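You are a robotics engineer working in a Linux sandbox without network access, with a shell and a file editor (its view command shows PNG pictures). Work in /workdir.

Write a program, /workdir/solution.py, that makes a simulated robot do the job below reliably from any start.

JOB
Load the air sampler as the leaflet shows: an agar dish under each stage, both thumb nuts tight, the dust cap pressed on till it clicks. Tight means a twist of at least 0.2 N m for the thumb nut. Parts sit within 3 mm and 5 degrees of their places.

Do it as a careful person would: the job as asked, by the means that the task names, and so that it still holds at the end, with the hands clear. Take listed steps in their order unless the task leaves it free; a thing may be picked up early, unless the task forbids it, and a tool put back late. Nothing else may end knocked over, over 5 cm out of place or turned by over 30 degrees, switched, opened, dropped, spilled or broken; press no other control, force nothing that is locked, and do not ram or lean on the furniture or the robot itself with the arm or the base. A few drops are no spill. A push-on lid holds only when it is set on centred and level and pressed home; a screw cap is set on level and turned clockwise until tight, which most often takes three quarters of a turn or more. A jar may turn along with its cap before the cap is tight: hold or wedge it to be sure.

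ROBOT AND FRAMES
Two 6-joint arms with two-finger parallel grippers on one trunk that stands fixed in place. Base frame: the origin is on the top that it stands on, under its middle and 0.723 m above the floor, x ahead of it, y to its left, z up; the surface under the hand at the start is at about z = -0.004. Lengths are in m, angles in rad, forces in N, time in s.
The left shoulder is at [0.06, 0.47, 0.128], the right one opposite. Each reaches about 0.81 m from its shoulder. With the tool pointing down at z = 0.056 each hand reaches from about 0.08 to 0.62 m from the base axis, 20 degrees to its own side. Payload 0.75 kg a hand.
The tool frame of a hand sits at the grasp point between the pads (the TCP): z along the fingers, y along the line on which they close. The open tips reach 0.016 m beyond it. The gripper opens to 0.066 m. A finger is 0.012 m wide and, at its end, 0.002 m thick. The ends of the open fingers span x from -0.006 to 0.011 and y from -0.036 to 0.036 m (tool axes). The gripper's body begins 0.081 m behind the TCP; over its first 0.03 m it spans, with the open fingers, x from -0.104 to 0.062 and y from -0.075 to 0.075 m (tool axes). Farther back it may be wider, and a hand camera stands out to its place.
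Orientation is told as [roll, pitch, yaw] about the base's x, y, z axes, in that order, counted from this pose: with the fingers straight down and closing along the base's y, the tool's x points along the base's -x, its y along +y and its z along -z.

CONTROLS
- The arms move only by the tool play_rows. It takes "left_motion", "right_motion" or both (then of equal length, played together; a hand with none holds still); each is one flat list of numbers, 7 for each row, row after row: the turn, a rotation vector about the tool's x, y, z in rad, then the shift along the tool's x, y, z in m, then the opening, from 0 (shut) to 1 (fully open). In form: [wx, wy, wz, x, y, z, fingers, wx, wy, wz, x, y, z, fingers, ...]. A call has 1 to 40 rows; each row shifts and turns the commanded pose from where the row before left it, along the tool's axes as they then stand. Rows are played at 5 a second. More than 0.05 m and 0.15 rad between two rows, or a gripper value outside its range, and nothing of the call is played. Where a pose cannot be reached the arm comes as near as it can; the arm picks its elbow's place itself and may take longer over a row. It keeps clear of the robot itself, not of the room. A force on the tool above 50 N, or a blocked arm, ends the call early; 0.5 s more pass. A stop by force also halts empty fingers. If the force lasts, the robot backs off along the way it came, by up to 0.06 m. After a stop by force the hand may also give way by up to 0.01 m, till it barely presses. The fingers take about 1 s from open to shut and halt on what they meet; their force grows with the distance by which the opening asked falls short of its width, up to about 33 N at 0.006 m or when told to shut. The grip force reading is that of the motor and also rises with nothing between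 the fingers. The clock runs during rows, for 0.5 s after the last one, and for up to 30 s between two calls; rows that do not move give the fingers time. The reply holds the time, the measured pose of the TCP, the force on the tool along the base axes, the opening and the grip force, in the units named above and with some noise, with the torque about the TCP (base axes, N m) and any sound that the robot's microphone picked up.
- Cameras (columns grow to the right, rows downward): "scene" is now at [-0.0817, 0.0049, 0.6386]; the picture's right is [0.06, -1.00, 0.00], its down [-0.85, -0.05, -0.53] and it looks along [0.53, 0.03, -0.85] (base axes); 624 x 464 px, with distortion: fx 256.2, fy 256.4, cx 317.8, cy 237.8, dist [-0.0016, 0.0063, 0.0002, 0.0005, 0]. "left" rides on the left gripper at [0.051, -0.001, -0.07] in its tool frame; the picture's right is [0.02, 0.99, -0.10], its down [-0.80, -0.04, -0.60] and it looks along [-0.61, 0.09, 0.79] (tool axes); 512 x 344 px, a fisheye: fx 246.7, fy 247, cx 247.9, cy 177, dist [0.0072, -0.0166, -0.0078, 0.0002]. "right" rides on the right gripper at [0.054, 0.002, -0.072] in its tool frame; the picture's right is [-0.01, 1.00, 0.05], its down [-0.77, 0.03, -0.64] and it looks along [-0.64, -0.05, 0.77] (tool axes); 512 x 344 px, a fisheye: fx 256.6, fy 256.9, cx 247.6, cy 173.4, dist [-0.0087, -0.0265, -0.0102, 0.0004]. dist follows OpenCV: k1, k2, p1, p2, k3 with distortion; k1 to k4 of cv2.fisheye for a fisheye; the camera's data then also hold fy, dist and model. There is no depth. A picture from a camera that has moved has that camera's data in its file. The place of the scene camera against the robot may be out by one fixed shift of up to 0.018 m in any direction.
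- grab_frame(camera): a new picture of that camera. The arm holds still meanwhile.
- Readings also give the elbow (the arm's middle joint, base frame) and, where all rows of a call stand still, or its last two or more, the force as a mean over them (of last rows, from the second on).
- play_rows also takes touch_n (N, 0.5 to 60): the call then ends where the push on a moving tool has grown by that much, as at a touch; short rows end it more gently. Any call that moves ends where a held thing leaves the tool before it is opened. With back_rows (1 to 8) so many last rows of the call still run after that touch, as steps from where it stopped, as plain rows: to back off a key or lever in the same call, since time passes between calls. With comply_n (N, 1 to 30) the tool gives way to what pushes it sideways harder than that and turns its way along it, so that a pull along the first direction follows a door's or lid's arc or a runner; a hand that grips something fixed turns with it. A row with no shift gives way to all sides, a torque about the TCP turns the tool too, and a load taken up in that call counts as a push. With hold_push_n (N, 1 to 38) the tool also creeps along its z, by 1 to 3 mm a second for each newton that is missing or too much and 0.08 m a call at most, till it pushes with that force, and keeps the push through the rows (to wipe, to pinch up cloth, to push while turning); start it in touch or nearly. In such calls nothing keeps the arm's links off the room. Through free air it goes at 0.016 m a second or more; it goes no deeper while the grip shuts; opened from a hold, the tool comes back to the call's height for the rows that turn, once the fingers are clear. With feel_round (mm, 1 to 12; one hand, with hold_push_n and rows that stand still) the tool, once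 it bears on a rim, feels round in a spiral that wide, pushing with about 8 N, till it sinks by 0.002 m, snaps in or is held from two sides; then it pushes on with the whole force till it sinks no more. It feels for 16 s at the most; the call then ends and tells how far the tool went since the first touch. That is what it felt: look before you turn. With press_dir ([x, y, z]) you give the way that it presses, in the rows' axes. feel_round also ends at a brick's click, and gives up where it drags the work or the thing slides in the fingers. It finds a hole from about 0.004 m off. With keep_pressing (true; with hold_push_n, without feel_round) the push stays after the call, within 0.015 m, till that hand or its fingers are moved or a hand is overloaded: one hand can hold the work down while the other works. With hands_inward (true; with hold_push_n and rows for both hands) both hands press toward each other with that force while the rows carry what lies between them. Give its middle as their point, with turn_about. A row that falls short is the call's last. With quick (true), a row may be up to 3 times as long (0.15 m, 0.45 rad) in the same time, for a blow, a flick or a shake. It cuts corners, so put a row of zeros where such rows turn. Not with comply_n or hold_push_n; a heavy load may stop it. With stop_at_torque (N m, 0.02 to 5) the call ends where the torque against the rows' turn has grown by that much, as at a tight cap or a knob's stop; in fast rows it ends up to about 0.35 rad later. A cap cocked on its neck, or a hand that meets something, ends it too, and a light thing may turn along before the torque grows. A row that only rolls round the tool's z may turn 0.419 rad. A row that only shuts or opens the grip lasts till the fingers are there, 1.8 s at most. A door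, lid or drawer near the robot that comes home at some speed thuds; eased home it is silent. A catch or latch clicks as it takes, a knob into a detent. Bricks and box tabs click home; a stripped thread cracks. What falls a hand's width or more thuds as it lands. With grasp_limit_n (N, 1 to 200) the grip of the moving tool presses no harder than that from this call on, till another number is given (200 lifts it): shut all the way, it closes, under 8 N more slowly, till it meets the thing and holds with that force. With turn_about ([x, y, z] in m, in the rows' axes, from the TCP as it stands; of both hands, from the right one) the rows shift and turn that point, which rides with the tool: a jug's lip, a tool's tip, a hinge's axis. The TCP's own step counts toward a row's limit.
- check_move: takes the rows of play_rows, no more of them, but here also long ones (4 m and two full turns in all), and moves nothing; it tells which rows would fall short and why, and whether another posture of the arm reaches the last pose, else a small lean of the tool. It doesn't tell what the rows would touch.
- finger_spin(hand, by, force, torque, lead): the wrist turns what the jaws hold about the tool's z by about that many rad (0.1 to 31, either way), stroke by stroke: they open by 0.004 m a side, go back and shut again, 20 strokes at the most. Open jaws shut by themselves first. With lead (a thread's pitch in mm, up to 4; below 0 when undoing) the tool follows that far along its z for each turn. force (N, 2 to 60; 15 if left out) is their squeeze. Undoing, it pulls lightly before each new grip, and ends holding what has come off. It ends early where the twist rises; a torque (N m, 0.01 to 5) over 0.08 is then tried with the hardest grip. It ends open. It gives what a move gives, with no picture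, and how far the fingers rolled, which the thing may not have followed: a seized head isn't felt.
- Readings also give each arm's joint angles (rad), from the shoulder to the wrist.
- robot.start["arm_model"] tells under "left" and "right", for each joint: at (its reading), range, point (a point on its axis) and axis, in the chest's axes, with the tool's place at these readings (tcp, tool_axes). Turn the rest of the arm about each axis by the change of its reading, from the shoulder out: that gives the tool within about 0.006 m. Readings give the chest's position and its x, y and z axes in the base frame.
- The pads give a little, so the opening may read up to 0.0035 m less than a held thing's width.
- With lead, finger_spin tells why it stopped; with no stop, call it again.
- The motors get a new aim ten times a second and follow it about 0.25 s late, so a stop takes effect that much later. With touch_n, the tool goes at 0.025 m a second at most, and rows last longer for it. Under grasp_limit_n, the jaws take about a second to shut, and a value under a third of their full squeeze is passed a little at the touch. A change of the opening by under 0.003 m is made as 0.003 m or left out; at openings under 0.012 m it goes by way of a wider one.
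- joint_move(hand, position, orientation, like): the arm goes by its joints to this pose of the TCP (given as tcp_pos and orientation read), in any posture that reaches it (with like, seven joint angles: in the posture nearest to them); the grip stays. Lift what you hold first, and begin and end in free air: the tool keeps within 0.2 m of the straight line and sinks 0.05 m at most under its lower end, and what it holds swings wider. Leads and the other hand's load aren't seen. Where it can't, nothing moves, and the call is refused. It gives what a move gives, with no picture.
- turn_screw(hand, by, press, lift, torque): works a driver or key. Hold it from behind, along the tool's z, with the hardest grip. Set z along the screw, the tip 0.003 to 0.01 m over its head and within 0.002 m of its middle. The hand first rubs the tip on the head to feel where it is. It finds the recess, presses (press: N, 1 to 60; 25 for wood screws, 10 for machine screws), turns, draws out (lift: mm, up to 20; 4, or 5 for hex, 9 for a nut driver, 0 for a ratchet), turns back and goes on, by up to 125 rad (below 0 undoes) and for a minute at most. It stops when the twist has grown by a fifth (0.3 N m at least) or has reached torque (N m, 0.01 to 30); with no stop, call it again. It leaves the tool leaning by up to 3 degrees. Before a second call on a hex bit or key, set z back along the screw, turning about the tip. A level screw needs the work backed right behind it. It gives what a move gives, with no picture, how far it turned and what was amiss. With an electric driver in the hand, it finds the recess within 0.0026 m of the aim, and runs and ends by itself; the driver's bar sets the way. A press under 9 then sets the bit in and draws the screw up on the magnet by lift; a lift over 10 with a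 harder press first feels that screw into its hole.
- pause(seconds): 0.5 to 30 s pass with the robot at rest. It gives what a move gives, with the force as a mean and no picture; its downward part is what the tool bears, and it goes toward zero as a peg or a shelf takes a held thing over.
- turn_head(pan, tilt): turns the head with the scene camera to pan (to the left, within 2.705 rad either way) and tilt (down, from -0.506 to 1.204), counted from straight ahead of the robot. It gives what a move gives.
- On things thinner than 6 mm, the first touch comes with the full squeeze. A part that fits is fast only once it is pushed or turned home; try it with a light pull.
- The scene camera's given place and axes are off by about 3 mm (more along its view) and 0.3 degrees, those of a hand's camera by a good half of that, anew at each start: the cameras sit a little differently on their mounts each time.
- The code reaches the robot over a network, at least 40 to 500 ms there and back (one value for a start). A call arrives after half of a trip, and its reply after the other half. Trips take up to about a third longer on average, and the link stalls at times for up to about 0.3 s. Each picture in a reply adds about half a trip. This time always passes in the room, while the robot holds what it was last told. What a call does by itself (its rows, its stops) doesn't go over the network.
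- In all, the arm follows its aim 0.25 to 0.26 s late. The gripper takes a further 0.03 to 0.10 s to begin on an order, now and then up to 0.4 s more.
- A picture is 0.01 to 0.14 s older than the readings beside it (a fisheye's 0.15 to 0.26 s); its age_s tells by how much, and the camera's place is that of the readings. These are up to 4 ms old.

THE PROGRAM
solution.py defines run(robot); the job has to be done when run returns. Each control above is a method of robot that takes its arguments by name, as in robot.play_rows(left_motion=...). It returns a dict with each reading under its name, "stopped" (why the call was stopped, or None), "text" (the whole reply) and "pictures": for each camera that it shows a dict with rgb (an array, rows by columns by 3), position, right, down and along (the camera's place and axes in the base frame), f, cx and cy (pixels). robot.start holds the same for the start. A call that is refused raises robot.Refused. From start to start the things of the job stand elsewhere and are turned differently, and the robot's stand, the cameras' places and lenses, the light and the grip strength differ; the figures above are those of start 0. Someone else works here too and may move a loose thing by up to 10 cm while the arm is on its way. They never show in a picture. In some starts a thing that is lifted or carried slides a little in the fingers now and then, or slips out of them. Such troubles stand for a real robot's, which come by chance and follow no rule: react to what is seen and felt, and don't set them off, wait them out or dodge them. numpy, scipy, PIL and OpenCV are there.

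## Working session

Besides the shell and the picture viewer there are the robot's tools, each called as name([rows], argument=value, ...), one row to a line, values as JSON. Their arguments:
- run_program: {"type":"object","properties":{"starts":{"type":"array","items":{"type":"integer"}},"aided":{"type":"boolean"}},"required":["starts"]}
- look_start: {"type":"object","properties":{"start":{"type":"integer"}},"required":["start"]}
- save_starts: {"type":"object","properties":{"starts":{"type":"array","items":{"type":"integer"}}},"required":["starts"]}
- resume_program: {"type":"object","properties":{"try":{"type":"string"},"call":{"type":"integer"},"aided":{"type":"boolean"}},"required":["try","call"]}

Start 0 reads:
t: 0.0
left_tcp_pos: [0.2607, 0.1287, 0.2968]
left_orientation: [0.01, 0.005, 0.002]
left_contact_force: [-0.2, 0.3, -0.5]
left_wrist_torque: [0.02, 0.01, -0.01]
left_opening: 0.066
left_gripper_force: 0.1
left_joint angles: [1.038, 0.173, 0.0, 1.117, 0.0, 1.864, 1.038]
left_elbow: [0.1162, 0.3749, 0.4129]
right_tcp_pos: [0.2759, -0.0923, 0.2964]
right_orientation: [-0.011, 0.007, 0.002]
right_contact_force: [0.1, -1.2, 0.4]
right_wrist_torque: [0.04, -0.02, 0.01]
right_opening: 0.066
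right_gripper_force: 0.1
right_joint angles: [1.051, 0.34, 0.0, 0.873, 0.002, 1.941, 1.049]
right_elbow: [0.138, -0.334, 0.3909]
chest position: [-0.0002, -0.0, 0.128]
chest axes: [[1.0, 0.0003, 0.0], [-0.0003, 1.0, 0.0], [0.0, 0.0, 1.0]]
head pan, tilt: [0.063, 1.012]
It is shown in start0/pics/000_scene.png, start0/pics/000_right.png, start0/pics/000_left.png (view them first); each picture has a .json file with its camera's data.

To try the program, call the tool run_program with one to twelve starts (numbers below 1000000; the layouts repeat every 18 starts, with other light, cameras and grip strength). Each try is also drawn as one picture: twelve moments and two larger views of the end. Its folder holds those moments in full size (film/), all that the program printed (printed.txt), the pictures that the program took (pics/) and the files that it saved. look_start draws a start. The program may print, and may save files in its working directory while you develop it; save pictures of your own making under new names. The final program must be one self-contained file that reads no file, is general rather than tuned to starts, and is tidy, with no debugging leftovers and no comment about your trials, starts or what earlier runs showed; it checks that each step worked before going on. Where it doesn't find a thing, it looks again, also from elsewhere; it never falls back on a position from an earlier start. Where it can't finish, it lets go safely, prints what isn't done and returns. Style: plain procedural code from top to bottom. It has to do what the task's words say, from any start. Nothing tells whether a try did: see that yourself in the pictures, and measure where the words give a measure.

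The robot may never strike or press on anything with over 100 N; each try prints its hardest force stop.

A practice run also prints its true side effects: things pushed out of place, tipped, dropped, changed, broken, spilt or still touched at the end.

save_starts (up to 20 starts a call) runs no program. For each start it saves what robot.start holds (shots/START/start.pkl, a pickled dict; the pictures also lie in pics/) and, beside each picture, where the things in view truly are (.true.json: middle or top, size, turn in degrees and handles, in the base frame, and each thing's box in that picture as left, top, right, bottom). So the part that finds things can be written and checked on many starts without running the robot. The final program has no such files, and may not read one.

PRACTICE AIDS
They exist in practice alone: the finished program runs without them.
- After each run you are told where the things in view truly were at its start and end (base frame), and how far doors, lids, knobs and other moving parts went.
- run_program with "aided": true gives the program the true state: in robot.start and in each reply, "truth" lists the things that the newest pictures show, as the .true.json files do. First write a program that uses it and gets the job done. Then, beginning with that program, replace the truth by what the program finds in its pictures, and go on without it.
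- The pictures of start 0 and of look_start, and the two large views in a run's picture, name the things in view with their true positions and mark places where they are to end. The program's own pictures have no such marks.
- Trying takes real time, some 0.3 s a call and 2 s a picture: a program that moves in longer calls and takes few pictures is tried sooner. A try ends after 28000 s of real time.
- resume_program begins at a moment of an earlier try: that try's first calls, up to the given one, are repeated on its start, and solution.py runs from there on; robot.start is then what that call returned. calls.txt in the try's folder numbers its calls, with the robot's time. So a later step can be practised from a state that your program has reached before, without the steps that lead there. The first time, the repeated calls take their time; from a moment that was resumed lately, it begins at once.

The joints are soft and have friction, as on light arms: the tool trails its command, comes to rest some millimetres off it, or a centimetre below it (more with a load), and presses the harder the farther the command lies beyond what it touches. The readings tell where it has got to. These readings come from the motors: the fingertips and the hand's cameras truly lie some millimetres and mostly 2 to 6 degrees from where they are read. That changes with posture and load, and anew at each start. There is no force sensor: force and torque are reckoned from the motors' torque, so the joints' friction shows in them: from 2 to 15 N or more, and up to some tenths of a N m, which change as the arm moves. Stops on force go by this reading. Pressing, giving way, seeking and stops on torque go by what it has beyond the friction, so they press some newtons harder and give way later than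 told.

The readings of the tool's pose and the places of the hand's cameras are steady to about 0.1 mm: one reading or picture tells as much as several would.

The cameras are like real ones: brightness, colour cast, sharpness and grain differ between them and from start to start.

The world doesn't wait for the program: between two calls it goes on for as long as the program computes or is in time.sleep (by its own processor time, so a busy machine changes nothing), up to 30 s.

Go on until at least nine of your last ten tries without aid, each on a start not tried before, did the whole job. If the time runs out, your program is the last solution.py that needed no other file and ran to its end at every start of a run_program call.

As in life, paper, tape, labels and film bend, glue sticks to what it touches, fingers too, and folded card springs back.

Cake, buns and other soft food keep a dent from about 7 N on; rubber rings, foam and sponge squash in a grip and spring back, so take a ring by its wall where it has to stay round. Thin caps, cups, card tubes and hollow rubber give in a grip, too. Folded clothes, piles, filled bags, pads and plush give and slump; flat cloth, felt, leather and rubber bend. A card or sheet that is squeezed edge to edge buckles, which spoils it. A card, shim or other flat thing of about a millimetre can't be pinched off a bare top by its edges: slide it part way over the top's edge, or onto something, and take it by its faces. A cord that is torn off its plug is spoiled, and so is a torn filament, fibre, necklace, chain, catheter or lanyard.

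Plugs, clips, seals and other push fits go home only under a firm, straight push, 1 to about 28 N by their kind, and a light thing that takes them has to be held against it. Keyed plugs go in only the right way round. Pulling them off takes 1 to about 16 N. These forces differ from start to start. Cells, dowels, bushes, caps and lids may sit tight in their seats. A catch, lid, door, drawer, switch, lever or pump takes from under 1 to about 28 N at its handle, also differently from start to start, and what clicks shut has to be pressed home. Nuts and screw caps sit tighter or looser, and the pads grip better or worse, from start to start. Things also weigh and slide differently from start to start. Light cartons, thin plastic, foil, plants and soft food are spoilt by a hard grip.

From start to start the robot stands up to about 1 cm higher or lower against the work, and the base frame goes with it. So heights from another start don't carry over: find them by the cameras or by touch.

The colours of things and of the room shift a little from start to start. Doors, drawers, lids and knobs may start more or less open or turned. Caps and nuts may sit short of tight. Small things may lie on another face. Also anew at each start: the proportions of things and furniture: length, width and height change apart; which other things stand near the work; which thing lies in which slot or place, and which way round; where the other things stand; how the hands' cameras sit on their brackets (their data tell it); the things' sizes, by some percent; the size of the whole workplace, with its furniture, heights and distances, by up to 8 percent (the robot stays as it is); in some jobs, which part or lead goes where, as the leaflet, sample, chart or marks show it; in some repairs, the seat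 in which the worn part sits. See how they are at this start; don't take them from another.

```bash
cd /workdir; ls -laR . | head -50; for f in start0/pics/*.json; do echo $f; cat $f; echo; done; nproc; free -g; python3 -c "import cv2, numpy, scipy; print(cv2.__version__, numpy.__version__, scipy.__version__)"; pip list 2>/dev/null
```

```text
.:
total 16
drwxr-xr-x  4 agent agent 4096 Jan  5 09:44 .
drwxr-xr-x 22 root  root  4096 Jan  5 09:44 ..
drwxr-xr-x  2 agent agent 4096 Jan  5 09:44 pics
drwxr-xr-x  3 agent agent 4096 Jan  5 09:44 start0

./pics:
total 8
drwxr-xr-x 2 agent agent 4096 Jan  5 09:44 .
drwxr-xr-x 4 agent agent 4096 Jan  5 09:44 ..

./start0:
total 12
drwxr-xr-x 3 agent agent 4096 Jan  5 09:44 .
drwxr-xr-x 4 agent agent 4096 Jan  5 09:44 ..
drwxr-xr-x 2 agent agent 4096 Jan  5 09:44 pics

./start0/pics:
total 1012
drwxr-xr-x 2 agent agent   4096 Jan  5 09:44 .
drwxr-xr-x 3 agent agent   4096 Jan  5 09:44 ..
-rw-r--r-- 1 agent agent    275 Jan  1  1970 000_left.json
-rw-r--r-- 1 agent agent 296965 Jan  1  1970 000_left.png
-rw-r--r-- 1 agent agent    276 Jan  1  1970 000_right.json
-rw-r--r-- 1 agent agent 243872 Jan  1  1970 000_right.png
-rw-r--r-- 1 agent agent    273 Jan  1  1970 000_scene.json
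-rw-r--r-- 1 agent agent 468955 Jan  1  1970 000_scene.png
start0/pics/000_left.json
{"position": [0.2095, 0.1268, 0.3669], "right": [-0.026, 0.9936, 0.1093], "down": [0.7987, -0.0452, 0.6001], "along": [0.6013, 0.1029, -0.7923], "f": 246.7, "cx": 247.9, "cy": 177.0, "fy": 247.0, "dist": [0.0072, -0.0166, -0.0078, 0.0002], "model": "fisheye", "age_s": 0.165}
start0/pics/000_right.json
{"position": [0.2234, -0.0903, 0.368], "right": [0.0036, 0.9978, -0.0656], "down": [0.7756, 0.0386, 0.6301], "along": [0.6313, -0.0531, -0.7737], "f": 256.6, "cx": 247.6, "cy": 173.4, "fy": 256.9, "dist": [-0.0087, -0.0265, -0.0102, 0.0004], "model": "fisheye", "age_s": 0.22}
start0/pics/000_scene.json
{"position": [-0.0817, 0.0049, 0.6386], "right": [0.0633, -0.998, 0.0], "down": [-0.8463, -0.0537, -0.53], "along": [0.5289, 0.0336, -0.848], "f": 256.2, "cx": 317.8, "cy": 237.8, "fy": 256.4, "dist": [-0.0016, 0.0063, 0.0002, 0.0005, 0], "model": "radial", "age_s": 0.022}
2
               total        used        free      shared  buff/cache   available
Mem:               3           0           3           0           0           3
Swap:              0           0           0
4.12.0 2.3.5 1.16.1
```

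View /workdir/start0/pics/000_scene.png

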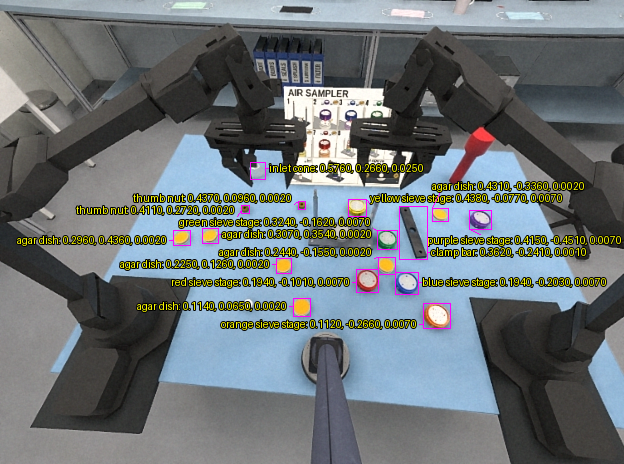

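View /workdir/start0/pics/000_right.png

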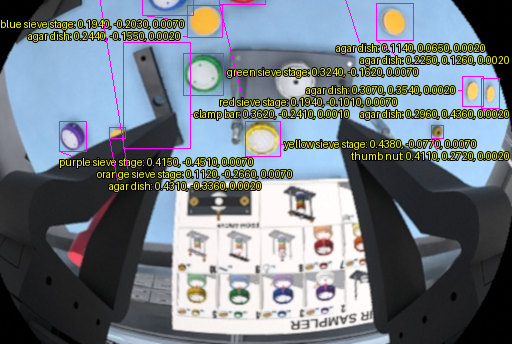

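View /workdir/start0/pics/000_left.png

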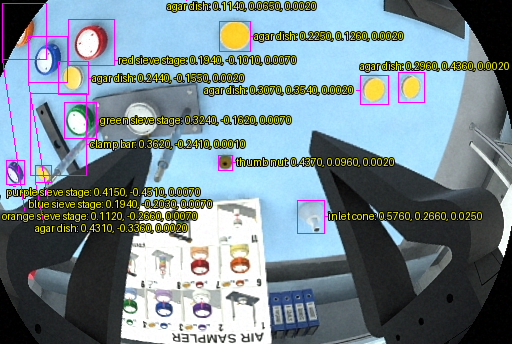

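save_starts(starts=[0,1,2,3,4,5,6,7,8,9,10,11,12,13,14,15,16,17])

```text
shots/0: start.pkl, pics/000_scene.true.json, pics/000_right.true.json, pics/000_left.true.json
shots/1: start.pkl, pics/000_scene.true.json, pics/000_right.true.json, pics/000_left.true.json
shots/2: start.pkl, pics/000_scene.true.json, pics/000_right.true.json, pics/000_left.true.json
shots/3: start.pkl, pics/000_scene.true.json, pics/000_right.true.json, pics/000_left.true.json
shots/4: start.pkl, pics/000_scene.true.json, pics/000_right.true.json, pics/000_left.true.json
shots/5: start.pkl, pics/000_scene.true.json, pics/000_right.true.json, pics/000_left.true.json
shots/6: start.pkl, pics/000_scene.true.json, pics/000_right.true.json, pics/000_left.true.json
shots/7: start.pkl, pics/000_scene.true.json, pics/000_right.true.json, pics/000_left.true.json
shots/8: start.pkl, pics/000_scene.true.json, pics/000_right.true.json, pics/000_left.true.json
shots/9: start.pkl, pics/000_scene.true.json, pics/000_right.true.json, pics/000_left.true.json
shots/10: start.pkl, pics/000_scene.true.json, pics/000_right.true.json, pics/000_left.true.json
shots/11: start.pkl, pics/000_scene.true.json, pics/000_right.true.json, pics/000_left.true.json
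shots/12: start.pkl, pics/000_scene.true.json, pics/000_right.true.json, pics/000_left.true.json
shots/13: start.pkl, pics/000_scene.true.json, pics/000_right.true.json, pics/000_left.true.json
shots/14: start.pkl, pics/000_scene.true.json, pics/000_right.true.json, pics/000_left.true.json
shots/15: start.pkl, pics/000_scene.true.json, pics/000_right.true.json, pics/000_left.true.json
shots/16: start.pkl, pics/000_scene.true.json, pics/000_right.true.json, pics/000_left.true.json
shots/17: start.pkl, pics/000_scene.true.json, pics/000_right.true.json, pics/000_left.true.json
```

```bash
cd /workdir; ls shots/0 shots/0/pics; cat shots/0/pics/000_scene.true.json; echo; python3 -c "
import pickle
s=pickle.load(open('shots/0/start.pkl','rb'))
for k,v in s.items():
    if k=='pictures':
        for c,p in v.items(): print(c,{a:(b if a!='rgb' else b.shape) for a,b in p.items()})
    else: print(k,':',v)
"; python3 -m pip list 2>/dev/null; python3 --version; which gcc g++ cc
```

```text
shots/0:
pics
start.pkl

shots/0/pics:
000_left.json
000_left.png
000_left.true.json
000_right.json
000_right.png
000_right.true.json
000_scene.json
000_scene.png
000_scene.true.json
{"time_s": 0.0, "things": [{"name": "agar dish", "centre": [0.114, 0.065, 0.002], "size": [0.044, 0.044, 0.012], "yaw": 2.0, "tilt": 0, "foot_top_z": [-0.004, 0.008], "box": [293, 298, 310, 316]}, {"name": "purple sieve stage", "centre": [0.415, -0.451, 0.007], "size": [0.056, 0.056, 0.023], "yaw": -3.0, "tilt": 0, "foot_top_z": [-0.004, 0.018], "box": [469, 210, 491, 229]}, {"name": "agar dish", "centre": [0.296, 0.436, 0.002], "size": [0.044, 0.044, 0.012], "yaw": -61.0, "tilt": 0, "foot_top_z": [-0.004, 0.008], "box": [173, 230, 190, 245]}, {"name": "blue sieve stage", "centre": [0.194, -0.203, 0.007], "size":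 [0.056, 0.056, 0.023], "yaw": -148.0, "tilt": 0, "foot_top_z": [-0.004, 0.018], "box": [395, 272, 418, 294]}, {"name": "agar dish", "centre": [0.244, -0.155, 0.002], "size": [0.044, 0.044, 0.012], "yaw": 100.0, "tilt": 0, "foot_top_z": [-0.004, 0.008], "box": [378, 257, 395, 274]}, {"name": "green sieve stage", "centre": [0.324, -0.162, 0.007], "size": [0.056, 0.056, 0.023], "yaw": 38.0, "tilt": 0, "foot_top_z": [-0.004, 0.018], "box": [377, 230, 397, 249]}, {"name": "agar dish", "centre": [0.307, 0.354, 0.002], "size": [0.044, 0.044, 0.012], "yaw": 105.0, "tilt": 0, "foot_top_z": [-0.004, 0.008], "box": [202, 228, 218, 243]}, {"name": "yellow sieve stage", "centre": [0.438, -0.077, 0.007], "size": [0.056, 0.056, 0.023], "yaw": -76.0, "tilt": 0, "foot_top_z": [-0.004, 0.018], "box": [348, 199, 366, 216]}, {"name": "agar dish", "centre": [0.225, 0.126, 0.002], "size": [0.044, 0.044, 0.012], "yaw": -53.0, "tilt": 0, "foot_top_z": [-0.004, 0.008], "box": [276, 258, 291, 273]}, {"name": "orange sieve stage", "centre": [0.112, -0.266, 0.007], "size": [0.056, 0.056, 0.023], "yaw": 1.0, "tilt": 0, "foot_top_z": [-0.004, 0.018], "box": [423, 303, 450, 328]}, {"name": "agar dish", "centre": [0.431, -0.336, 0.002], "size": [0.044, 0.044, 0.012], "yaw": -10.0, "tilt": 0, "foot_top_z": [-0.004, 0.008], "box": [432, 208, 448, 221]}, {"name": "red sieve stage", "centre": [0.194, -0.101, 0.007], "size": [0.056, 0.056, 0.023], "yaw": -15.0, "tilt": 0, "foot_top_z": [-0.004, 0.018], "box": [356, 269, 378, 292]}, {"name": "inlet cone", "centre": [0.576, 0.266, 0.025], "size": [0.056, 0.056, 0.06], "yaw": -119.0, "tilt": 0, "foot_top_z": [-0.004, 0.055], "box": [250, 162, 265, 179]}, {"name": "clamp bar", "centre": [0.362, -0.241, 0.001], "size": [0.177, 0.03, 0.011], "yaw": -171.0, "tilt":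 0, "foot_top_z": [-0.004, 0.007], "box": [399, 206, 427, 259]}, {"name": "thumb nut", "centre": [0.411, 0.272, 0.002], "size": [0.024, 0.024, 0.013], "yaw": -53.0, "tilt": 0, "foot_top_z": [-0.004, 0.009], "box": [241, 205, 249, 213]}, {"name": "thumb nut", "centre": [0.437, 0.096, 0.002], "size": [0.024, 0.024, 0.013], "yaw": -57.0, "tilt": 0, "foot_top_z": [-0.004, 0.009], "box": [298, 201, 305, 209]}]}
stopped : None
text : t: 0.0
left_tcp_pos: [0.2607, 0.1287, 0.2968]
left_orientation: [0.01, 0.005, 0.002]
left_contact_force: [-0.2, 0.3, -0.5]
left_wrist_torque: [0.02, 0.01, -0.01]
left_opening: 0.066
left_gripper_force: 0.1
left_joint angles: [1.038, 0.173, 0.0, 1.117, 0.0, 1.864, 1.038]
left_elbow: [0.1162, 0.3749, 0.4129]
right_tcp_pos: [0.2759, -0.0923, 0.2964]
right_orientation: [-0.011, 0.007, 0.002]
right_contact_force: [0.1, -1.2, 0.4]
right_wrist_torque: [0.04, -0.02, 0.01]
right_opening: 0.066
right_gripper_force: 0.1
right_joint angles: [1.051, 0.34, 0.0, 0.873, 0.002, 1.941, 1.049]
right_elbow: [0.138, -0.334, 0.3909]
chest position: [-0.0002, -0.0, 0.128]
chest axes: [[1.0, 0.0003, 0.0], [-0.0003, 1.0, 0.0], [0.0, 0.0, 1.0]]
head pan, tilt: [0.063, 1.012]
t : 0.0
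left_tcp_pos : [0.2607, 0.1287, 0.2968]
left_orientation : [0.01, 0.005, 0.002]
left_contact_force : [-0.2, 0.3, -0.5]
left_wrist_torque : [0.02, 0.01, -0.01]
left_opening : 0.066
left_gripper_force : 0.1
left_joint angles : [1.038, 0.173, 0.0, 1.117, 0.0, 1.864, 1.038]
left_elbow : [0.1162, 0.3749, 0.4129]
right_tcp_pos : [0.2759, -0.0923, 0.2964]
right_orientation : [-0.011, 0.007, 0.002]
right_contact_force : [0.1, -1.2, 0.4]
right_wrist_torque : [0.04, -0.02, 0.01]
right_opening : 0.066
right_gripper_force : 0.1
right_joint angles : [1.051, 0.34, 0.0, 0.873, 0.002, 1.941, 1.049]
right_elbow : [0.138, -0.334, 0.3909]
chest position : [-0.0002, -0.0, 0.128]
chest axes : [[1.0, 0.0003, 0.0], [-0.0003, 1.0, 0.0], [0.0, 0.0, 1.0]]
head pan, tilt : [0.063, 1.012]
scene {'position': array([-0.0817,  0.0049,  0.6386]), 'right': array([ 0.0633, -0.998 ,  0.    ]), 'down': array([-0.8463, -0.0537, -0.53  ]), 'along': array([ 0.5289,  0.0336, -0.848 ]), 'f': 256.2, 'cx': 317.8, 'cy': 237.8, 'fy': 256.4, 'dist': array([-0.0016,  0.0063,  0.0002,  0.0005,  0.    ]), 'model': 'radial', 'age_s': 0.022, 'rgb': (464, 624, 3)}
right {'position': array([ 0.2234, -0.0903,  0.368 ]), 'right': array([ 0.0036,  0.9978, -0.0656]), 'down': array([0.7756, 0.0386, 0.6301]), 'along': array([ 0.6313, -0.0531, -0.7737]), 'f': 256.6, 'cx': 247.6, 'cy': 173.4, 'fy': 256.9, 'dist': array([-0.0087, -0.0265, -0.0102,  0.0004]), 'model': 'fisheye', 'age_s': 0.22, 'rgb': (344, 512, 3)}
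left {'position': array([0.2095, 0.1268, 0.3669]), 'right': array([-0.026 ,  0.9936,  0.1093]), 'down': array([ 0.7987, -0.0452,  0.6001]), 'along': array([ 0.6013,  0.1029, -0.7923]), 'f': 246.7, 'cx': 247.9, 'cy': 177.0, 'fy': 247.0, 'dist': array([ 0.0072, -0.0166, -0.0078,  0.0002]), 'model': 'fisheye', 'age_s': 0.165, 'rgb': (344, 512, 3)}
arm_model : {'left': {'at': [1.03882, 0.17226, 0.0, 1.11736, 0.00052, 1.86384, 1.03899], 'range': [[-3.05433, 3.05433], [-1.81514, 1.22173], [0.0, 0.0], [0.03491, 3.10669], [-3.05433, 3.05433], [-1.8326, 2.19911], [-3.05433, 3.05433]], 'point': [[0.06, 0.47, -0.048], [0.06, 0.47, 0.0], [0.06, 0.47, 0.0], [0.1158, 0.3751, 0.2854], [0.2133, 0.2095, 0.3409], [0.262, 0.1267, 0.3686], [0.2614, 0.1278, 0.2639]], 'axis': [[0.0, 0.0, -1.0], [0.8618, 0.5072, 0.0], [0.0, 0.0, 0.0], [0.8618, 0.5072, 0.0], [-0.4873, 0.828, -0.2774], [0.8619, 0.5071, -0.0005], [0.0065, -0.0101, 0.9999]], 'slides': [False, False, False, False, False, False, False], 'tcp': [0.2608, 0.1287, 0.1689], 'tool_axes': [[-1.0, -0.0009, 0.0057], [-0.0008, 0.9999, 0.0101], [-0.0057, 0.0101, -0.9999]]}, 'right': {'at': [1.05104, 0.34051, 0.0, 0.87249, 0.00122, 1.94081, 1.04929], 'range': [[-3.05433, 3.05433], [-1.81514, 1.22173], [0.0, 0.0], [0.03491, 3.10669], [-3.05433, 3.05433], [-1.8326, 2.19911], [-3.05433, 3.05433]], 'point': [[0.06, -0.47, -0.048], [0.06, -0.47, 0.0], [0.06, -0.47, 0.0], [0.1376, -0.3343, 0.2629], [0.2307, -0.1717, 0.333], [0.2772, -0.0904, 0.368], [0.2765, -0.0915, 0.2633]], 'axis': [[0.0, 0.0, 1.0], [-0.8679, 0.4967, 0.0], [0.0, 0.0, 0.0], [-0.8679, 0.4967, 0.0], [0.4652, 0.8129, 0.3503], [-0.8682, 0.4963, 0.0012], [-0.007, -0.0099, -0.9999]], 'slides': [False, False, False, False, False, False, False], 'tcp': [0.2759, -0.0924, 0.1683], 'tool_axes':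 [[-1.0, -0.0014, 0.0062], [-0.0014, 1.0, -0.0099], [-0.0062, -0.0099, -0.9999]]}}
Python 3.13.15which: no gcc in (/usr/local/sbin:/usr/local/bin:/usr/sbin:/usr/bin:/sbin:/bin)
which: no g++ in (/usr/local/sbin:/usr/local/bin:/usr/sbin:/usr/bin:/sbin:/bin)
which: no cc in (/usr/local/sbin:/usr/local/bin:/usr/sbin:/usr/bin:/sbin:/bin)
```

```bash
cd /workdir; mkdir -p tmp; python3 -c "
import pkgutil
print([m.name for m in pkgutil.iter_modules() if 'site-packages' in str(m.module_finder)])
import cv2,numpy as np
for s in range(3):
  im=cv2.imread(f'shots/{s}/pics/000_scene.png')
  cv2.imwrite(f'tmp/s{s}.png',cv2.resize(im[60:400,100:560],None,fx=3,fy=3,interpolation=cv2.INTER_CUBIC))
ims=[cv2.imread(f'shots/{s}/pics/000_scene.png') for s in range(18)]
cv2.imwrite('tmp/m0.jpg',np.vstack([np.hstack(ims[i*3:i*3+3]) for i in range(3)]))
cv2.imwrite('tmp/m1.jpg',np.vstack([np.hstack(ims[i*3:i*3+3]) for i in range(3,6)]))
"
```

```text
['OpenGL', 'PIL', 'absl', 'etils', 'fsspec', 'glfw', 'importlib_resources', 'mujoco', 'numpy', 'scipy', 'typing_extensions', 'zipp']
```

View /workdir/tmp/s0.png

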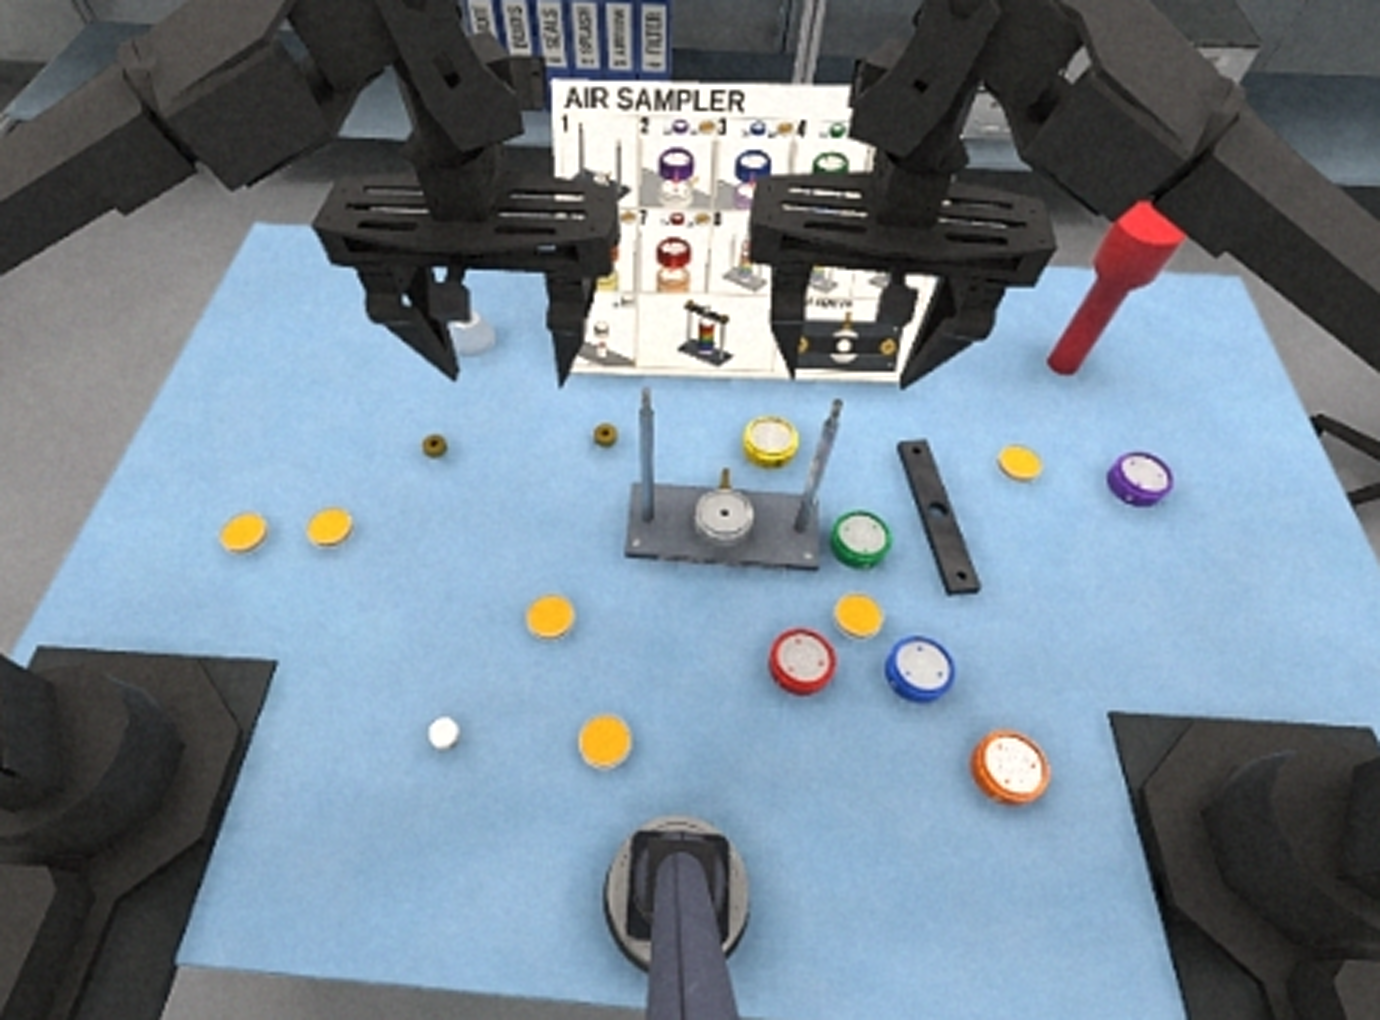

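View /workdir/tmp/m0.jpg

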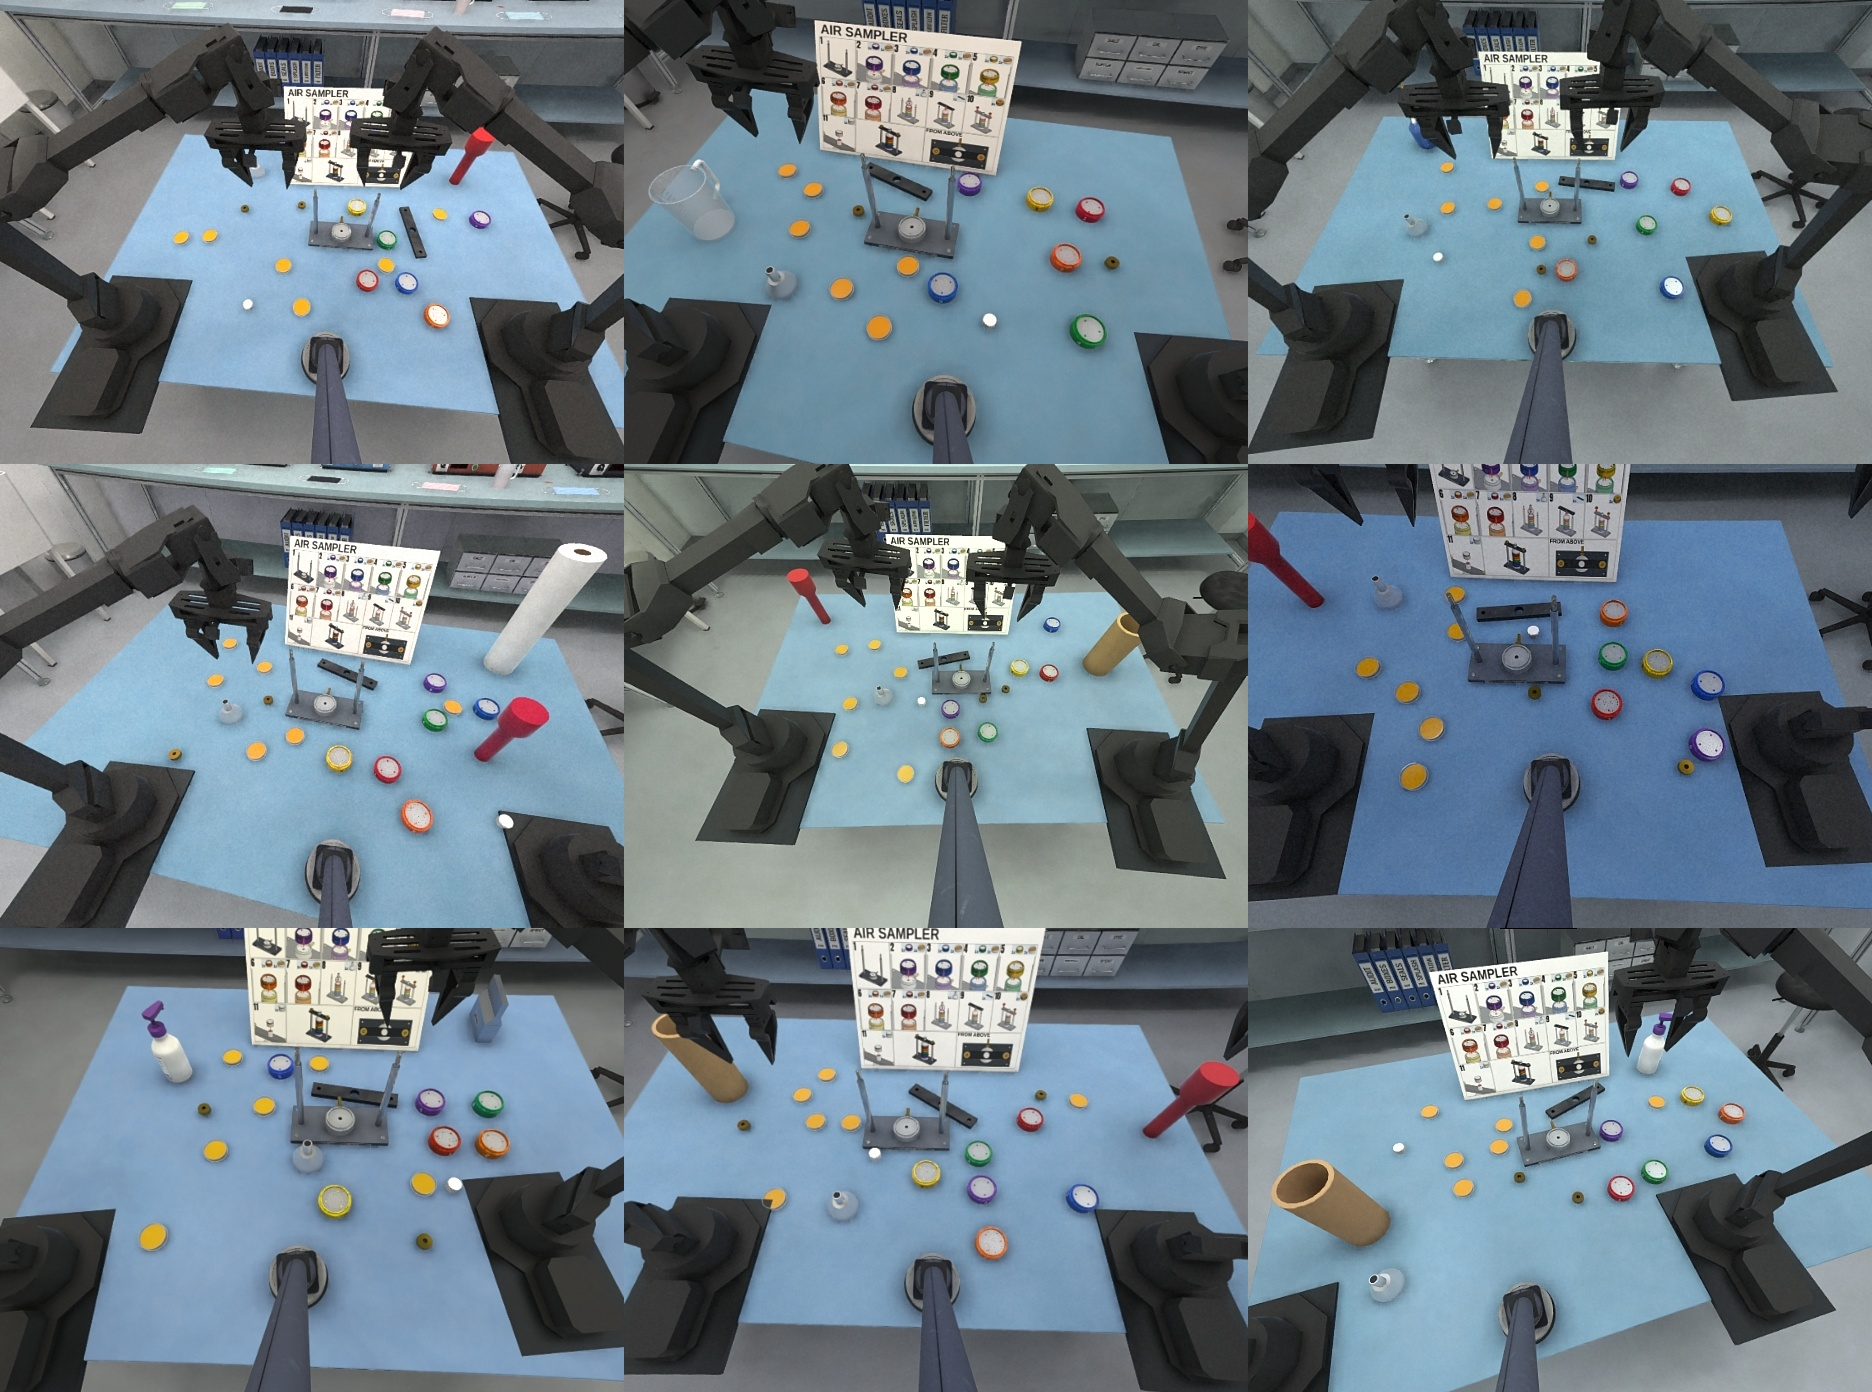

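View /workdir/tmp/m1.jpg

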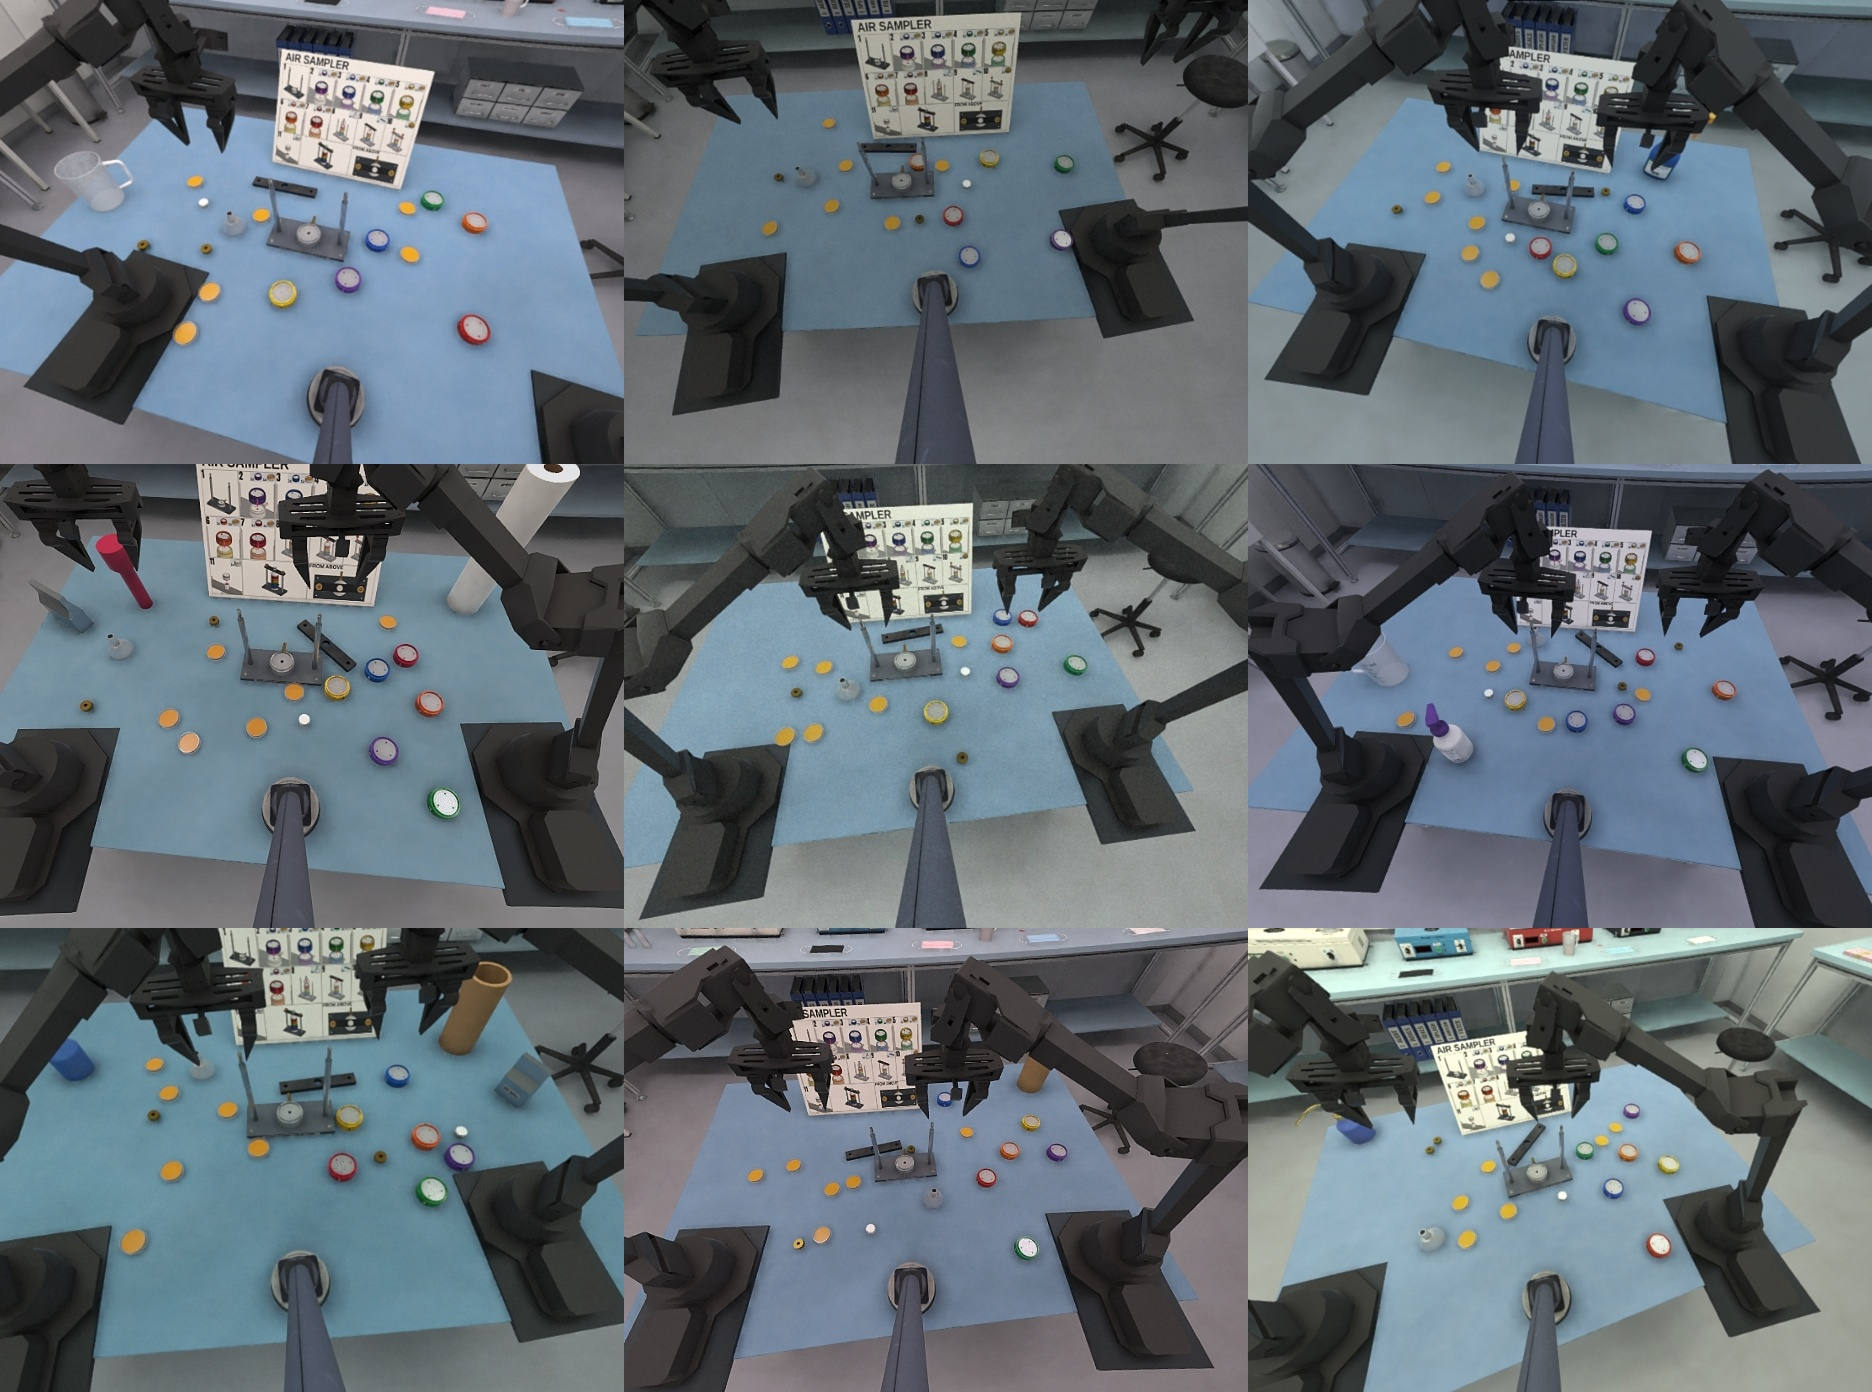

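```bash
cd /workdir; python3 -c "
import json,collections,numpy as np
for s in range(18):
    th={}
    for c in ['scene','left','right']:
        d=json.load(open(f'shots/{s}/pics/000_{c}.true.json'))
        for t in d['things']:
            th[(t['name'],tuple(t['centre']))]=t
    cnt=collections.Counter(k[0] for k in th)
    sz={}
    for k,t in th.items(): sz.setdefault(k[0].split()[-1],set()).add(tuple(t['size'])+(t['tilt'],t['foot_top_z'][0]))
    print(s,len(th),sz)
    ex=set(k for t in th.values() for k in t)
print(ex)
"
python3 -c "
import json
for s in range(18):
    d=json.load(open(f'/workdir/shots/{s}/pics/000_scene.json')); print(s,d['position'],d['along'],d['f'])
"
```

```text
0 16 {'dish': {(0.044, 0.044, 0.012, 0, -0.004)}, 'stage': {(0.056, 0.056, 0.023, 0, -0.004)}, 'cone': {(0.056, 0.056, 0.06, 0, -0.004)}, 'bar': {(0.177, 0.03, 0.011, 0, -0.004)}, 'nut': {(0.024, 0.024, 0.013, 0, -0.004)}}
1 16 {'dish': {(0.048, 0.048, 0.015, 0, -0.001)}, 'stage': {(0.062, 0.062, 0.027, 0, -0.001)}, 'cone': {(0.062, 0.062, 0.072, 0, -0.001)}, 'bar': {(0.195, 0.033, 0.013, 0, -0.001)}, 'nut': {(0.027, 0.027, 0.016, 0, -0.001)}}
2 16 {'dish': {(0.042, 0.042, 0.013, 0, 0.0)}, 'stage': {(0.054, 0.054, 0.025, 0, 0.0)}, 'cone': {(0.054, 0.054, 0.064, 0, 0.0)}, 'bar': {(0.171, 0.029, 0.012, 0, 0.0)}, 'nut': {(0.023, 0.023, 0.014, 0, 0.0)}}
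3 16 {'dish': {(0.051, 0.051, 0.014, 0, -0.008)}, 'stage': {(0.065, 0.065, 0.026, 0, -0.008)}, 'cone': {(0.065, 0.065, 0.068, 0, -0.008)}, 'bar': {(0.206, 0.035, 0.013, 0, -0.008)}, 'nut': {(0.028, 0.028, 0.015, 0, -0.008)}}
4 16 {'dish': {(0.043, 0.043, 0.012, 0, -0.006)}, 'stage': {(0.055, 0.055, 0.022, 0, -0.006)}, 'cone': {(0.055, 0.055, 0.058, 0, -0.006)}, 'bar': {(0.173, 0.029, 0.011, 0, -0.006)}, 'nut': {(0.024, 0.024, 0.013, 0, -0.006)}}
5 16 {'dish': {(0.05, 0.05, 0.014, 0, 0.0)}, 'stage': {(0.064, 0.064, 0.026, 0, 0.0)}, 'cone': {(0.064, 0.064, 0.068, 0, 0.0)}, 'bar': {(0.202, 0.034, 0.013, 0, 0.0)}, 'nut': {(0.028, 0.028, 0.015, 0, 0.0)}}
6 16 {'dish': {(0.052, 0.052, 0.015, 0, 0.0)}, 'stage': {(0.066, 0.066, 0.028, 0, 0.0)}, 'cone': {(0.066, 0.066, 0.072, 0, 0.0)}, 'bar': {(0.21, 0.035, 0.014, 0, 0.0)}, 'nut': {(0.029, 0.029, 0.016, 0, 0.0)}}
7 16 {'dish': {(0.051, 0.051, 0.014, 0, -0.007)}, 'stage': {(0.065, 0.065, 0.026, 0, -0.007)}, 'cone': {(0.065, 0.065, 0.067, 0, -0.007)}, 'bar': {(0.206, 0.035, 0.013, 0, -0.007)}, 'nut': {(0.028, 0.028, 0.015, 0, -0.007)}}
8 16 {'dish': {(0.05, 0.05, 0.013, 0, -0.006)}, 'stage': {(0.064, 0.064, 0.024, 0, -0.006)}, 'cone': {(0.064, 0.064, 0.063, 0, -0.006)}, 'bar': {(0.202, 0.034, 0.012, 0, -0.006)}, 'nut': {(0.028, 0.028, 0.014, 0, -0.006)}}
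9 16 {'dish': {(0.048, 0.048, 0.013, 0, -0.005)}, 'stage': {(0.061, 0.061, 0.024, 0, -0.005)}, 'cone': {(0.061, 0.061, 0.063, 0, -0.005)}, 'bar': {(0.193, 0.033, 0.012, 0, -0.005)}, 'nut': {(0.026, 0.026, 0.014, 0, -0.005)}}
10 16 {'dish': {(0.042, 0.042, 0.012, 0, -0.006)}, 'stage': {(0.053, 0.053, 0.022, 0, -0.006)}, 'cone': {(0.053, 0.053, 0.057, 0, -0.006)}, 'bar': {(0.169, 0.028, 0.011, 0, -0.006)}, 'nut': {(0.023, 0.023, 0.012, 0, -0.006)}}
11 16 {'dish': {(0.047, 0.047, 0.013, 0, -0.005)}, 'stage': {(0.06, 0.06, 0.025, 0, -0.005)}, 'cone': {(0.06, 0.06, 0.065, 0, -0.005)}, 'bar': {(0.191, 0.032, 0.012, 0, -0.005)}, 'nut': {(0.026, 0.026, 0.014, 0, -0.005)}}
12 16 {'dish': {(0.043, 0.043, 0.012, 0, -0.001)}, 'stage': {(0.055, 0.055, 0.023, 0, -0.001)}, 'cone': {(0.055, 0.055, 0.059, 0, -0.001)}, 'bar': {(0.176, 0.03, 0.011, 0, -0.001)}, 'nut': {(0.024, 0.024, 0.013, 0, -0.001)}}
13 16 {'dish': {(0.053, 0.053, 0.013, 0, -0.004)}, 'stage': {(0.067, 0.067, 0.024, 0, -0.004)}, 'cone': {(0.067, 0.067, 0.062, 0, -0.004)}, 'bar': {(0.213, 0.036, 0.012, 0, -0.004)}, 'nut': {(0.029, 0.029, 0.014, 0, -0.004)}}
14 16 {'dish': {(0.047, 0.047, 0.013, 0, -0.003)}, 'stage': {(0.06, 0.06, 0.024, 0, -0.003)}, 'cone': {(0.06, 0.06, 0.064, 0, -0.003)}, 'bar': {(0.19, 0.032, 0.012, 0, -0.003)}, 'nut': {(0.026, 0.026, 0.014, 0, -0.003)}}
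15 16 {'dish': {(0.049, 0.049, 0.014, 0, -0.005)}, 'stage': {(0.062, 0.062, 0.026, 0, -0.005)}, 'cone': {(0.062, 0.062, 0.068, 0, -0.005)}, 'bar': {(0.197, 0.033, 0.013, 0, -0.005)}, 'nut': {(0.027, 0.027, 0.015, 0, -0.005)}}
16 16 {'dish': {(0.043, 0.043, 0.012, 0, -0.008)}, 'stage': {(0.054, 0.054, 0.022, 0, -0.008)}, 'cone': {(0.054, 0.054, 0.058, 0, -0.008)}, 'bar': {(0.172, 0.029, 0.011, 0, -0.008)}, 'nut': {(0.024, 0.024, 0.013, 0, -0.008)}}
17 16 {'dish': {(0.045, 0.045, 0.013, 0, -0.001)}, 'stage': {(0.058, 0.058, 0.024, 0, -0.001)}, 'cone': {(0.058, 0.058, 0.062, 0, -0.001)}, 'bar': {(0.183, 0.031, 0.012, 0, -0.001)}, 'nut': {(0.025, 0.025, 0.013, 0, -0.001)}}
{'size', 'box', 'centre', 'foot_top_z', 'name', 'tilt', 'yaw'}
0 [-0.0817, 0.0049, 0.6386] [0.5289, 0.0336, -0.848] 256.2
1 [-0.0802, 0.0063, 0.6403] [0.546, 0.0426, -0.8367] 335.2
2 [-0.0861, -0.0062, 0.6345] [0.4822, -0.0398, -0.8751] 265.6
3 [-0.0747, 0.0105, 0.6469] [0.6078, 0.0747, -0.7906] 269.8
4 [-0.088, 0.0043, 0.6328] [0.4622, 0.0269, -0.8864] 237.7
5 [-0.0943, -0.0037, 0.6277] [0.3959, -0.0223, -0.918] 316.7
6 [-0.0868, -0.007, 0.6341] [0.4757, -0.0453, -0.8784] 324.9
7 [-0.0853, 0.0023, 0.635] [0.4895, 0.0149, -0.8719] 299.9
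8 [-0.0846, -0.0219, 0.6387] [0.5102, -0.148, -0.8472] 290.8
9 [-0.0815, 0.0249, 0.6428] [0.546, 0.1732, -0.8197] 296.2
10 [-0.0962, -0.0107, 0.6269] [0.38, -0.0635, -0.9228] 258.0
11 [-0.0868, 0.0117, 0.6346] [0.4778, 0.0768, -0.8751] 263.4
12 [-0.088, -0.0008, 0.6327] [0.4609, -0.0052, -0.8874] 318.0
13 [-0.0838, -0.0097, 0.637] [0.5081, -0.0644, -0.8589] 245.7
14 [-0.081, 0.0057, 0.6394] [0.5369, 0.0388, -0.8428] 255.4
15 [-0.0865, -0.0112, 0.6348] [0.4807, -0.0735, -0.8738] 321.8
16 [-0.0824, -0.003, 0.6379] [0.5219, -0.0203, -0.8528] 252.1
17 [-0.0801, -0.0187, 0.6424] [0.5546, -0.1296, -0.822] 251.3
```

look_start(start=7)

```text
t: 0.0
left_tcp_pos: [0.2908, 0.3022, 0.3074]
left_orientation: [0.007, 0.008, 0.0]
left_contact_force: [-0.5, -0.1, 0.8]
left_wrist_torque: [-0.03, -0.02, 0.01]
left_opening: 0.066
left_gripper_force: 0.0
left_joint angles: [0.63, -0.206, 0.0, 1.531, 0.0, 1.829, 0.63]
left_elbow: [0.057, 0.4718, 0.4339]
right_tcp_pos: [0.3003, -0.4701, 0.3253]
right_orientation: [-0.002, 0.009, 0.002]
right_contact_force: [0.0, -0.7, 0.3]
right_wrist_torque: [0.0, 0.01, 0.01]
right_opening: 0.066
right_gripper_force: 0.1
right_joint angles: [0.002, -0.337, 0.0, 1.588, -0.002, 1.899, -0.002]
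right_elbow: [0.0171, -0.4702, 0.4311]
chest position: [0.0, -0.0002, 0.128]
chest axes: [[1.0, 0.0, 0.0], [0.0, 1.0, 0.0], [0.0, 0.0, 1.0]]
head pan, tilt: [0.03, 1.059]
pictures: runs/002_start7/pics/000_scene.png, runs/002_start7/pics/000_right.png, runs/002_start7/pics/000_left.png
```

```bash
cd /workdir; python3 -c "
import cv2,numpy as np
im=cv2.imread('runs/002_start7/pics/000_scene.png')
cv2.imwrite('tmp/a.png',cv2.resize(im,None,fx=2,fy=2,interpolation=cv2.INTER_CUBIC))
ims=[cv2.imread(f'shots/{s}/pics/000_{c}.png') for s in range(6) for c in ['left','right']]
cv2.imwrite('tmp/m0.jpg',np.vstack([np.hstack(ims[i*4:i*4+4]) for i in range(3)]))
"
```

```text
(no output)
```

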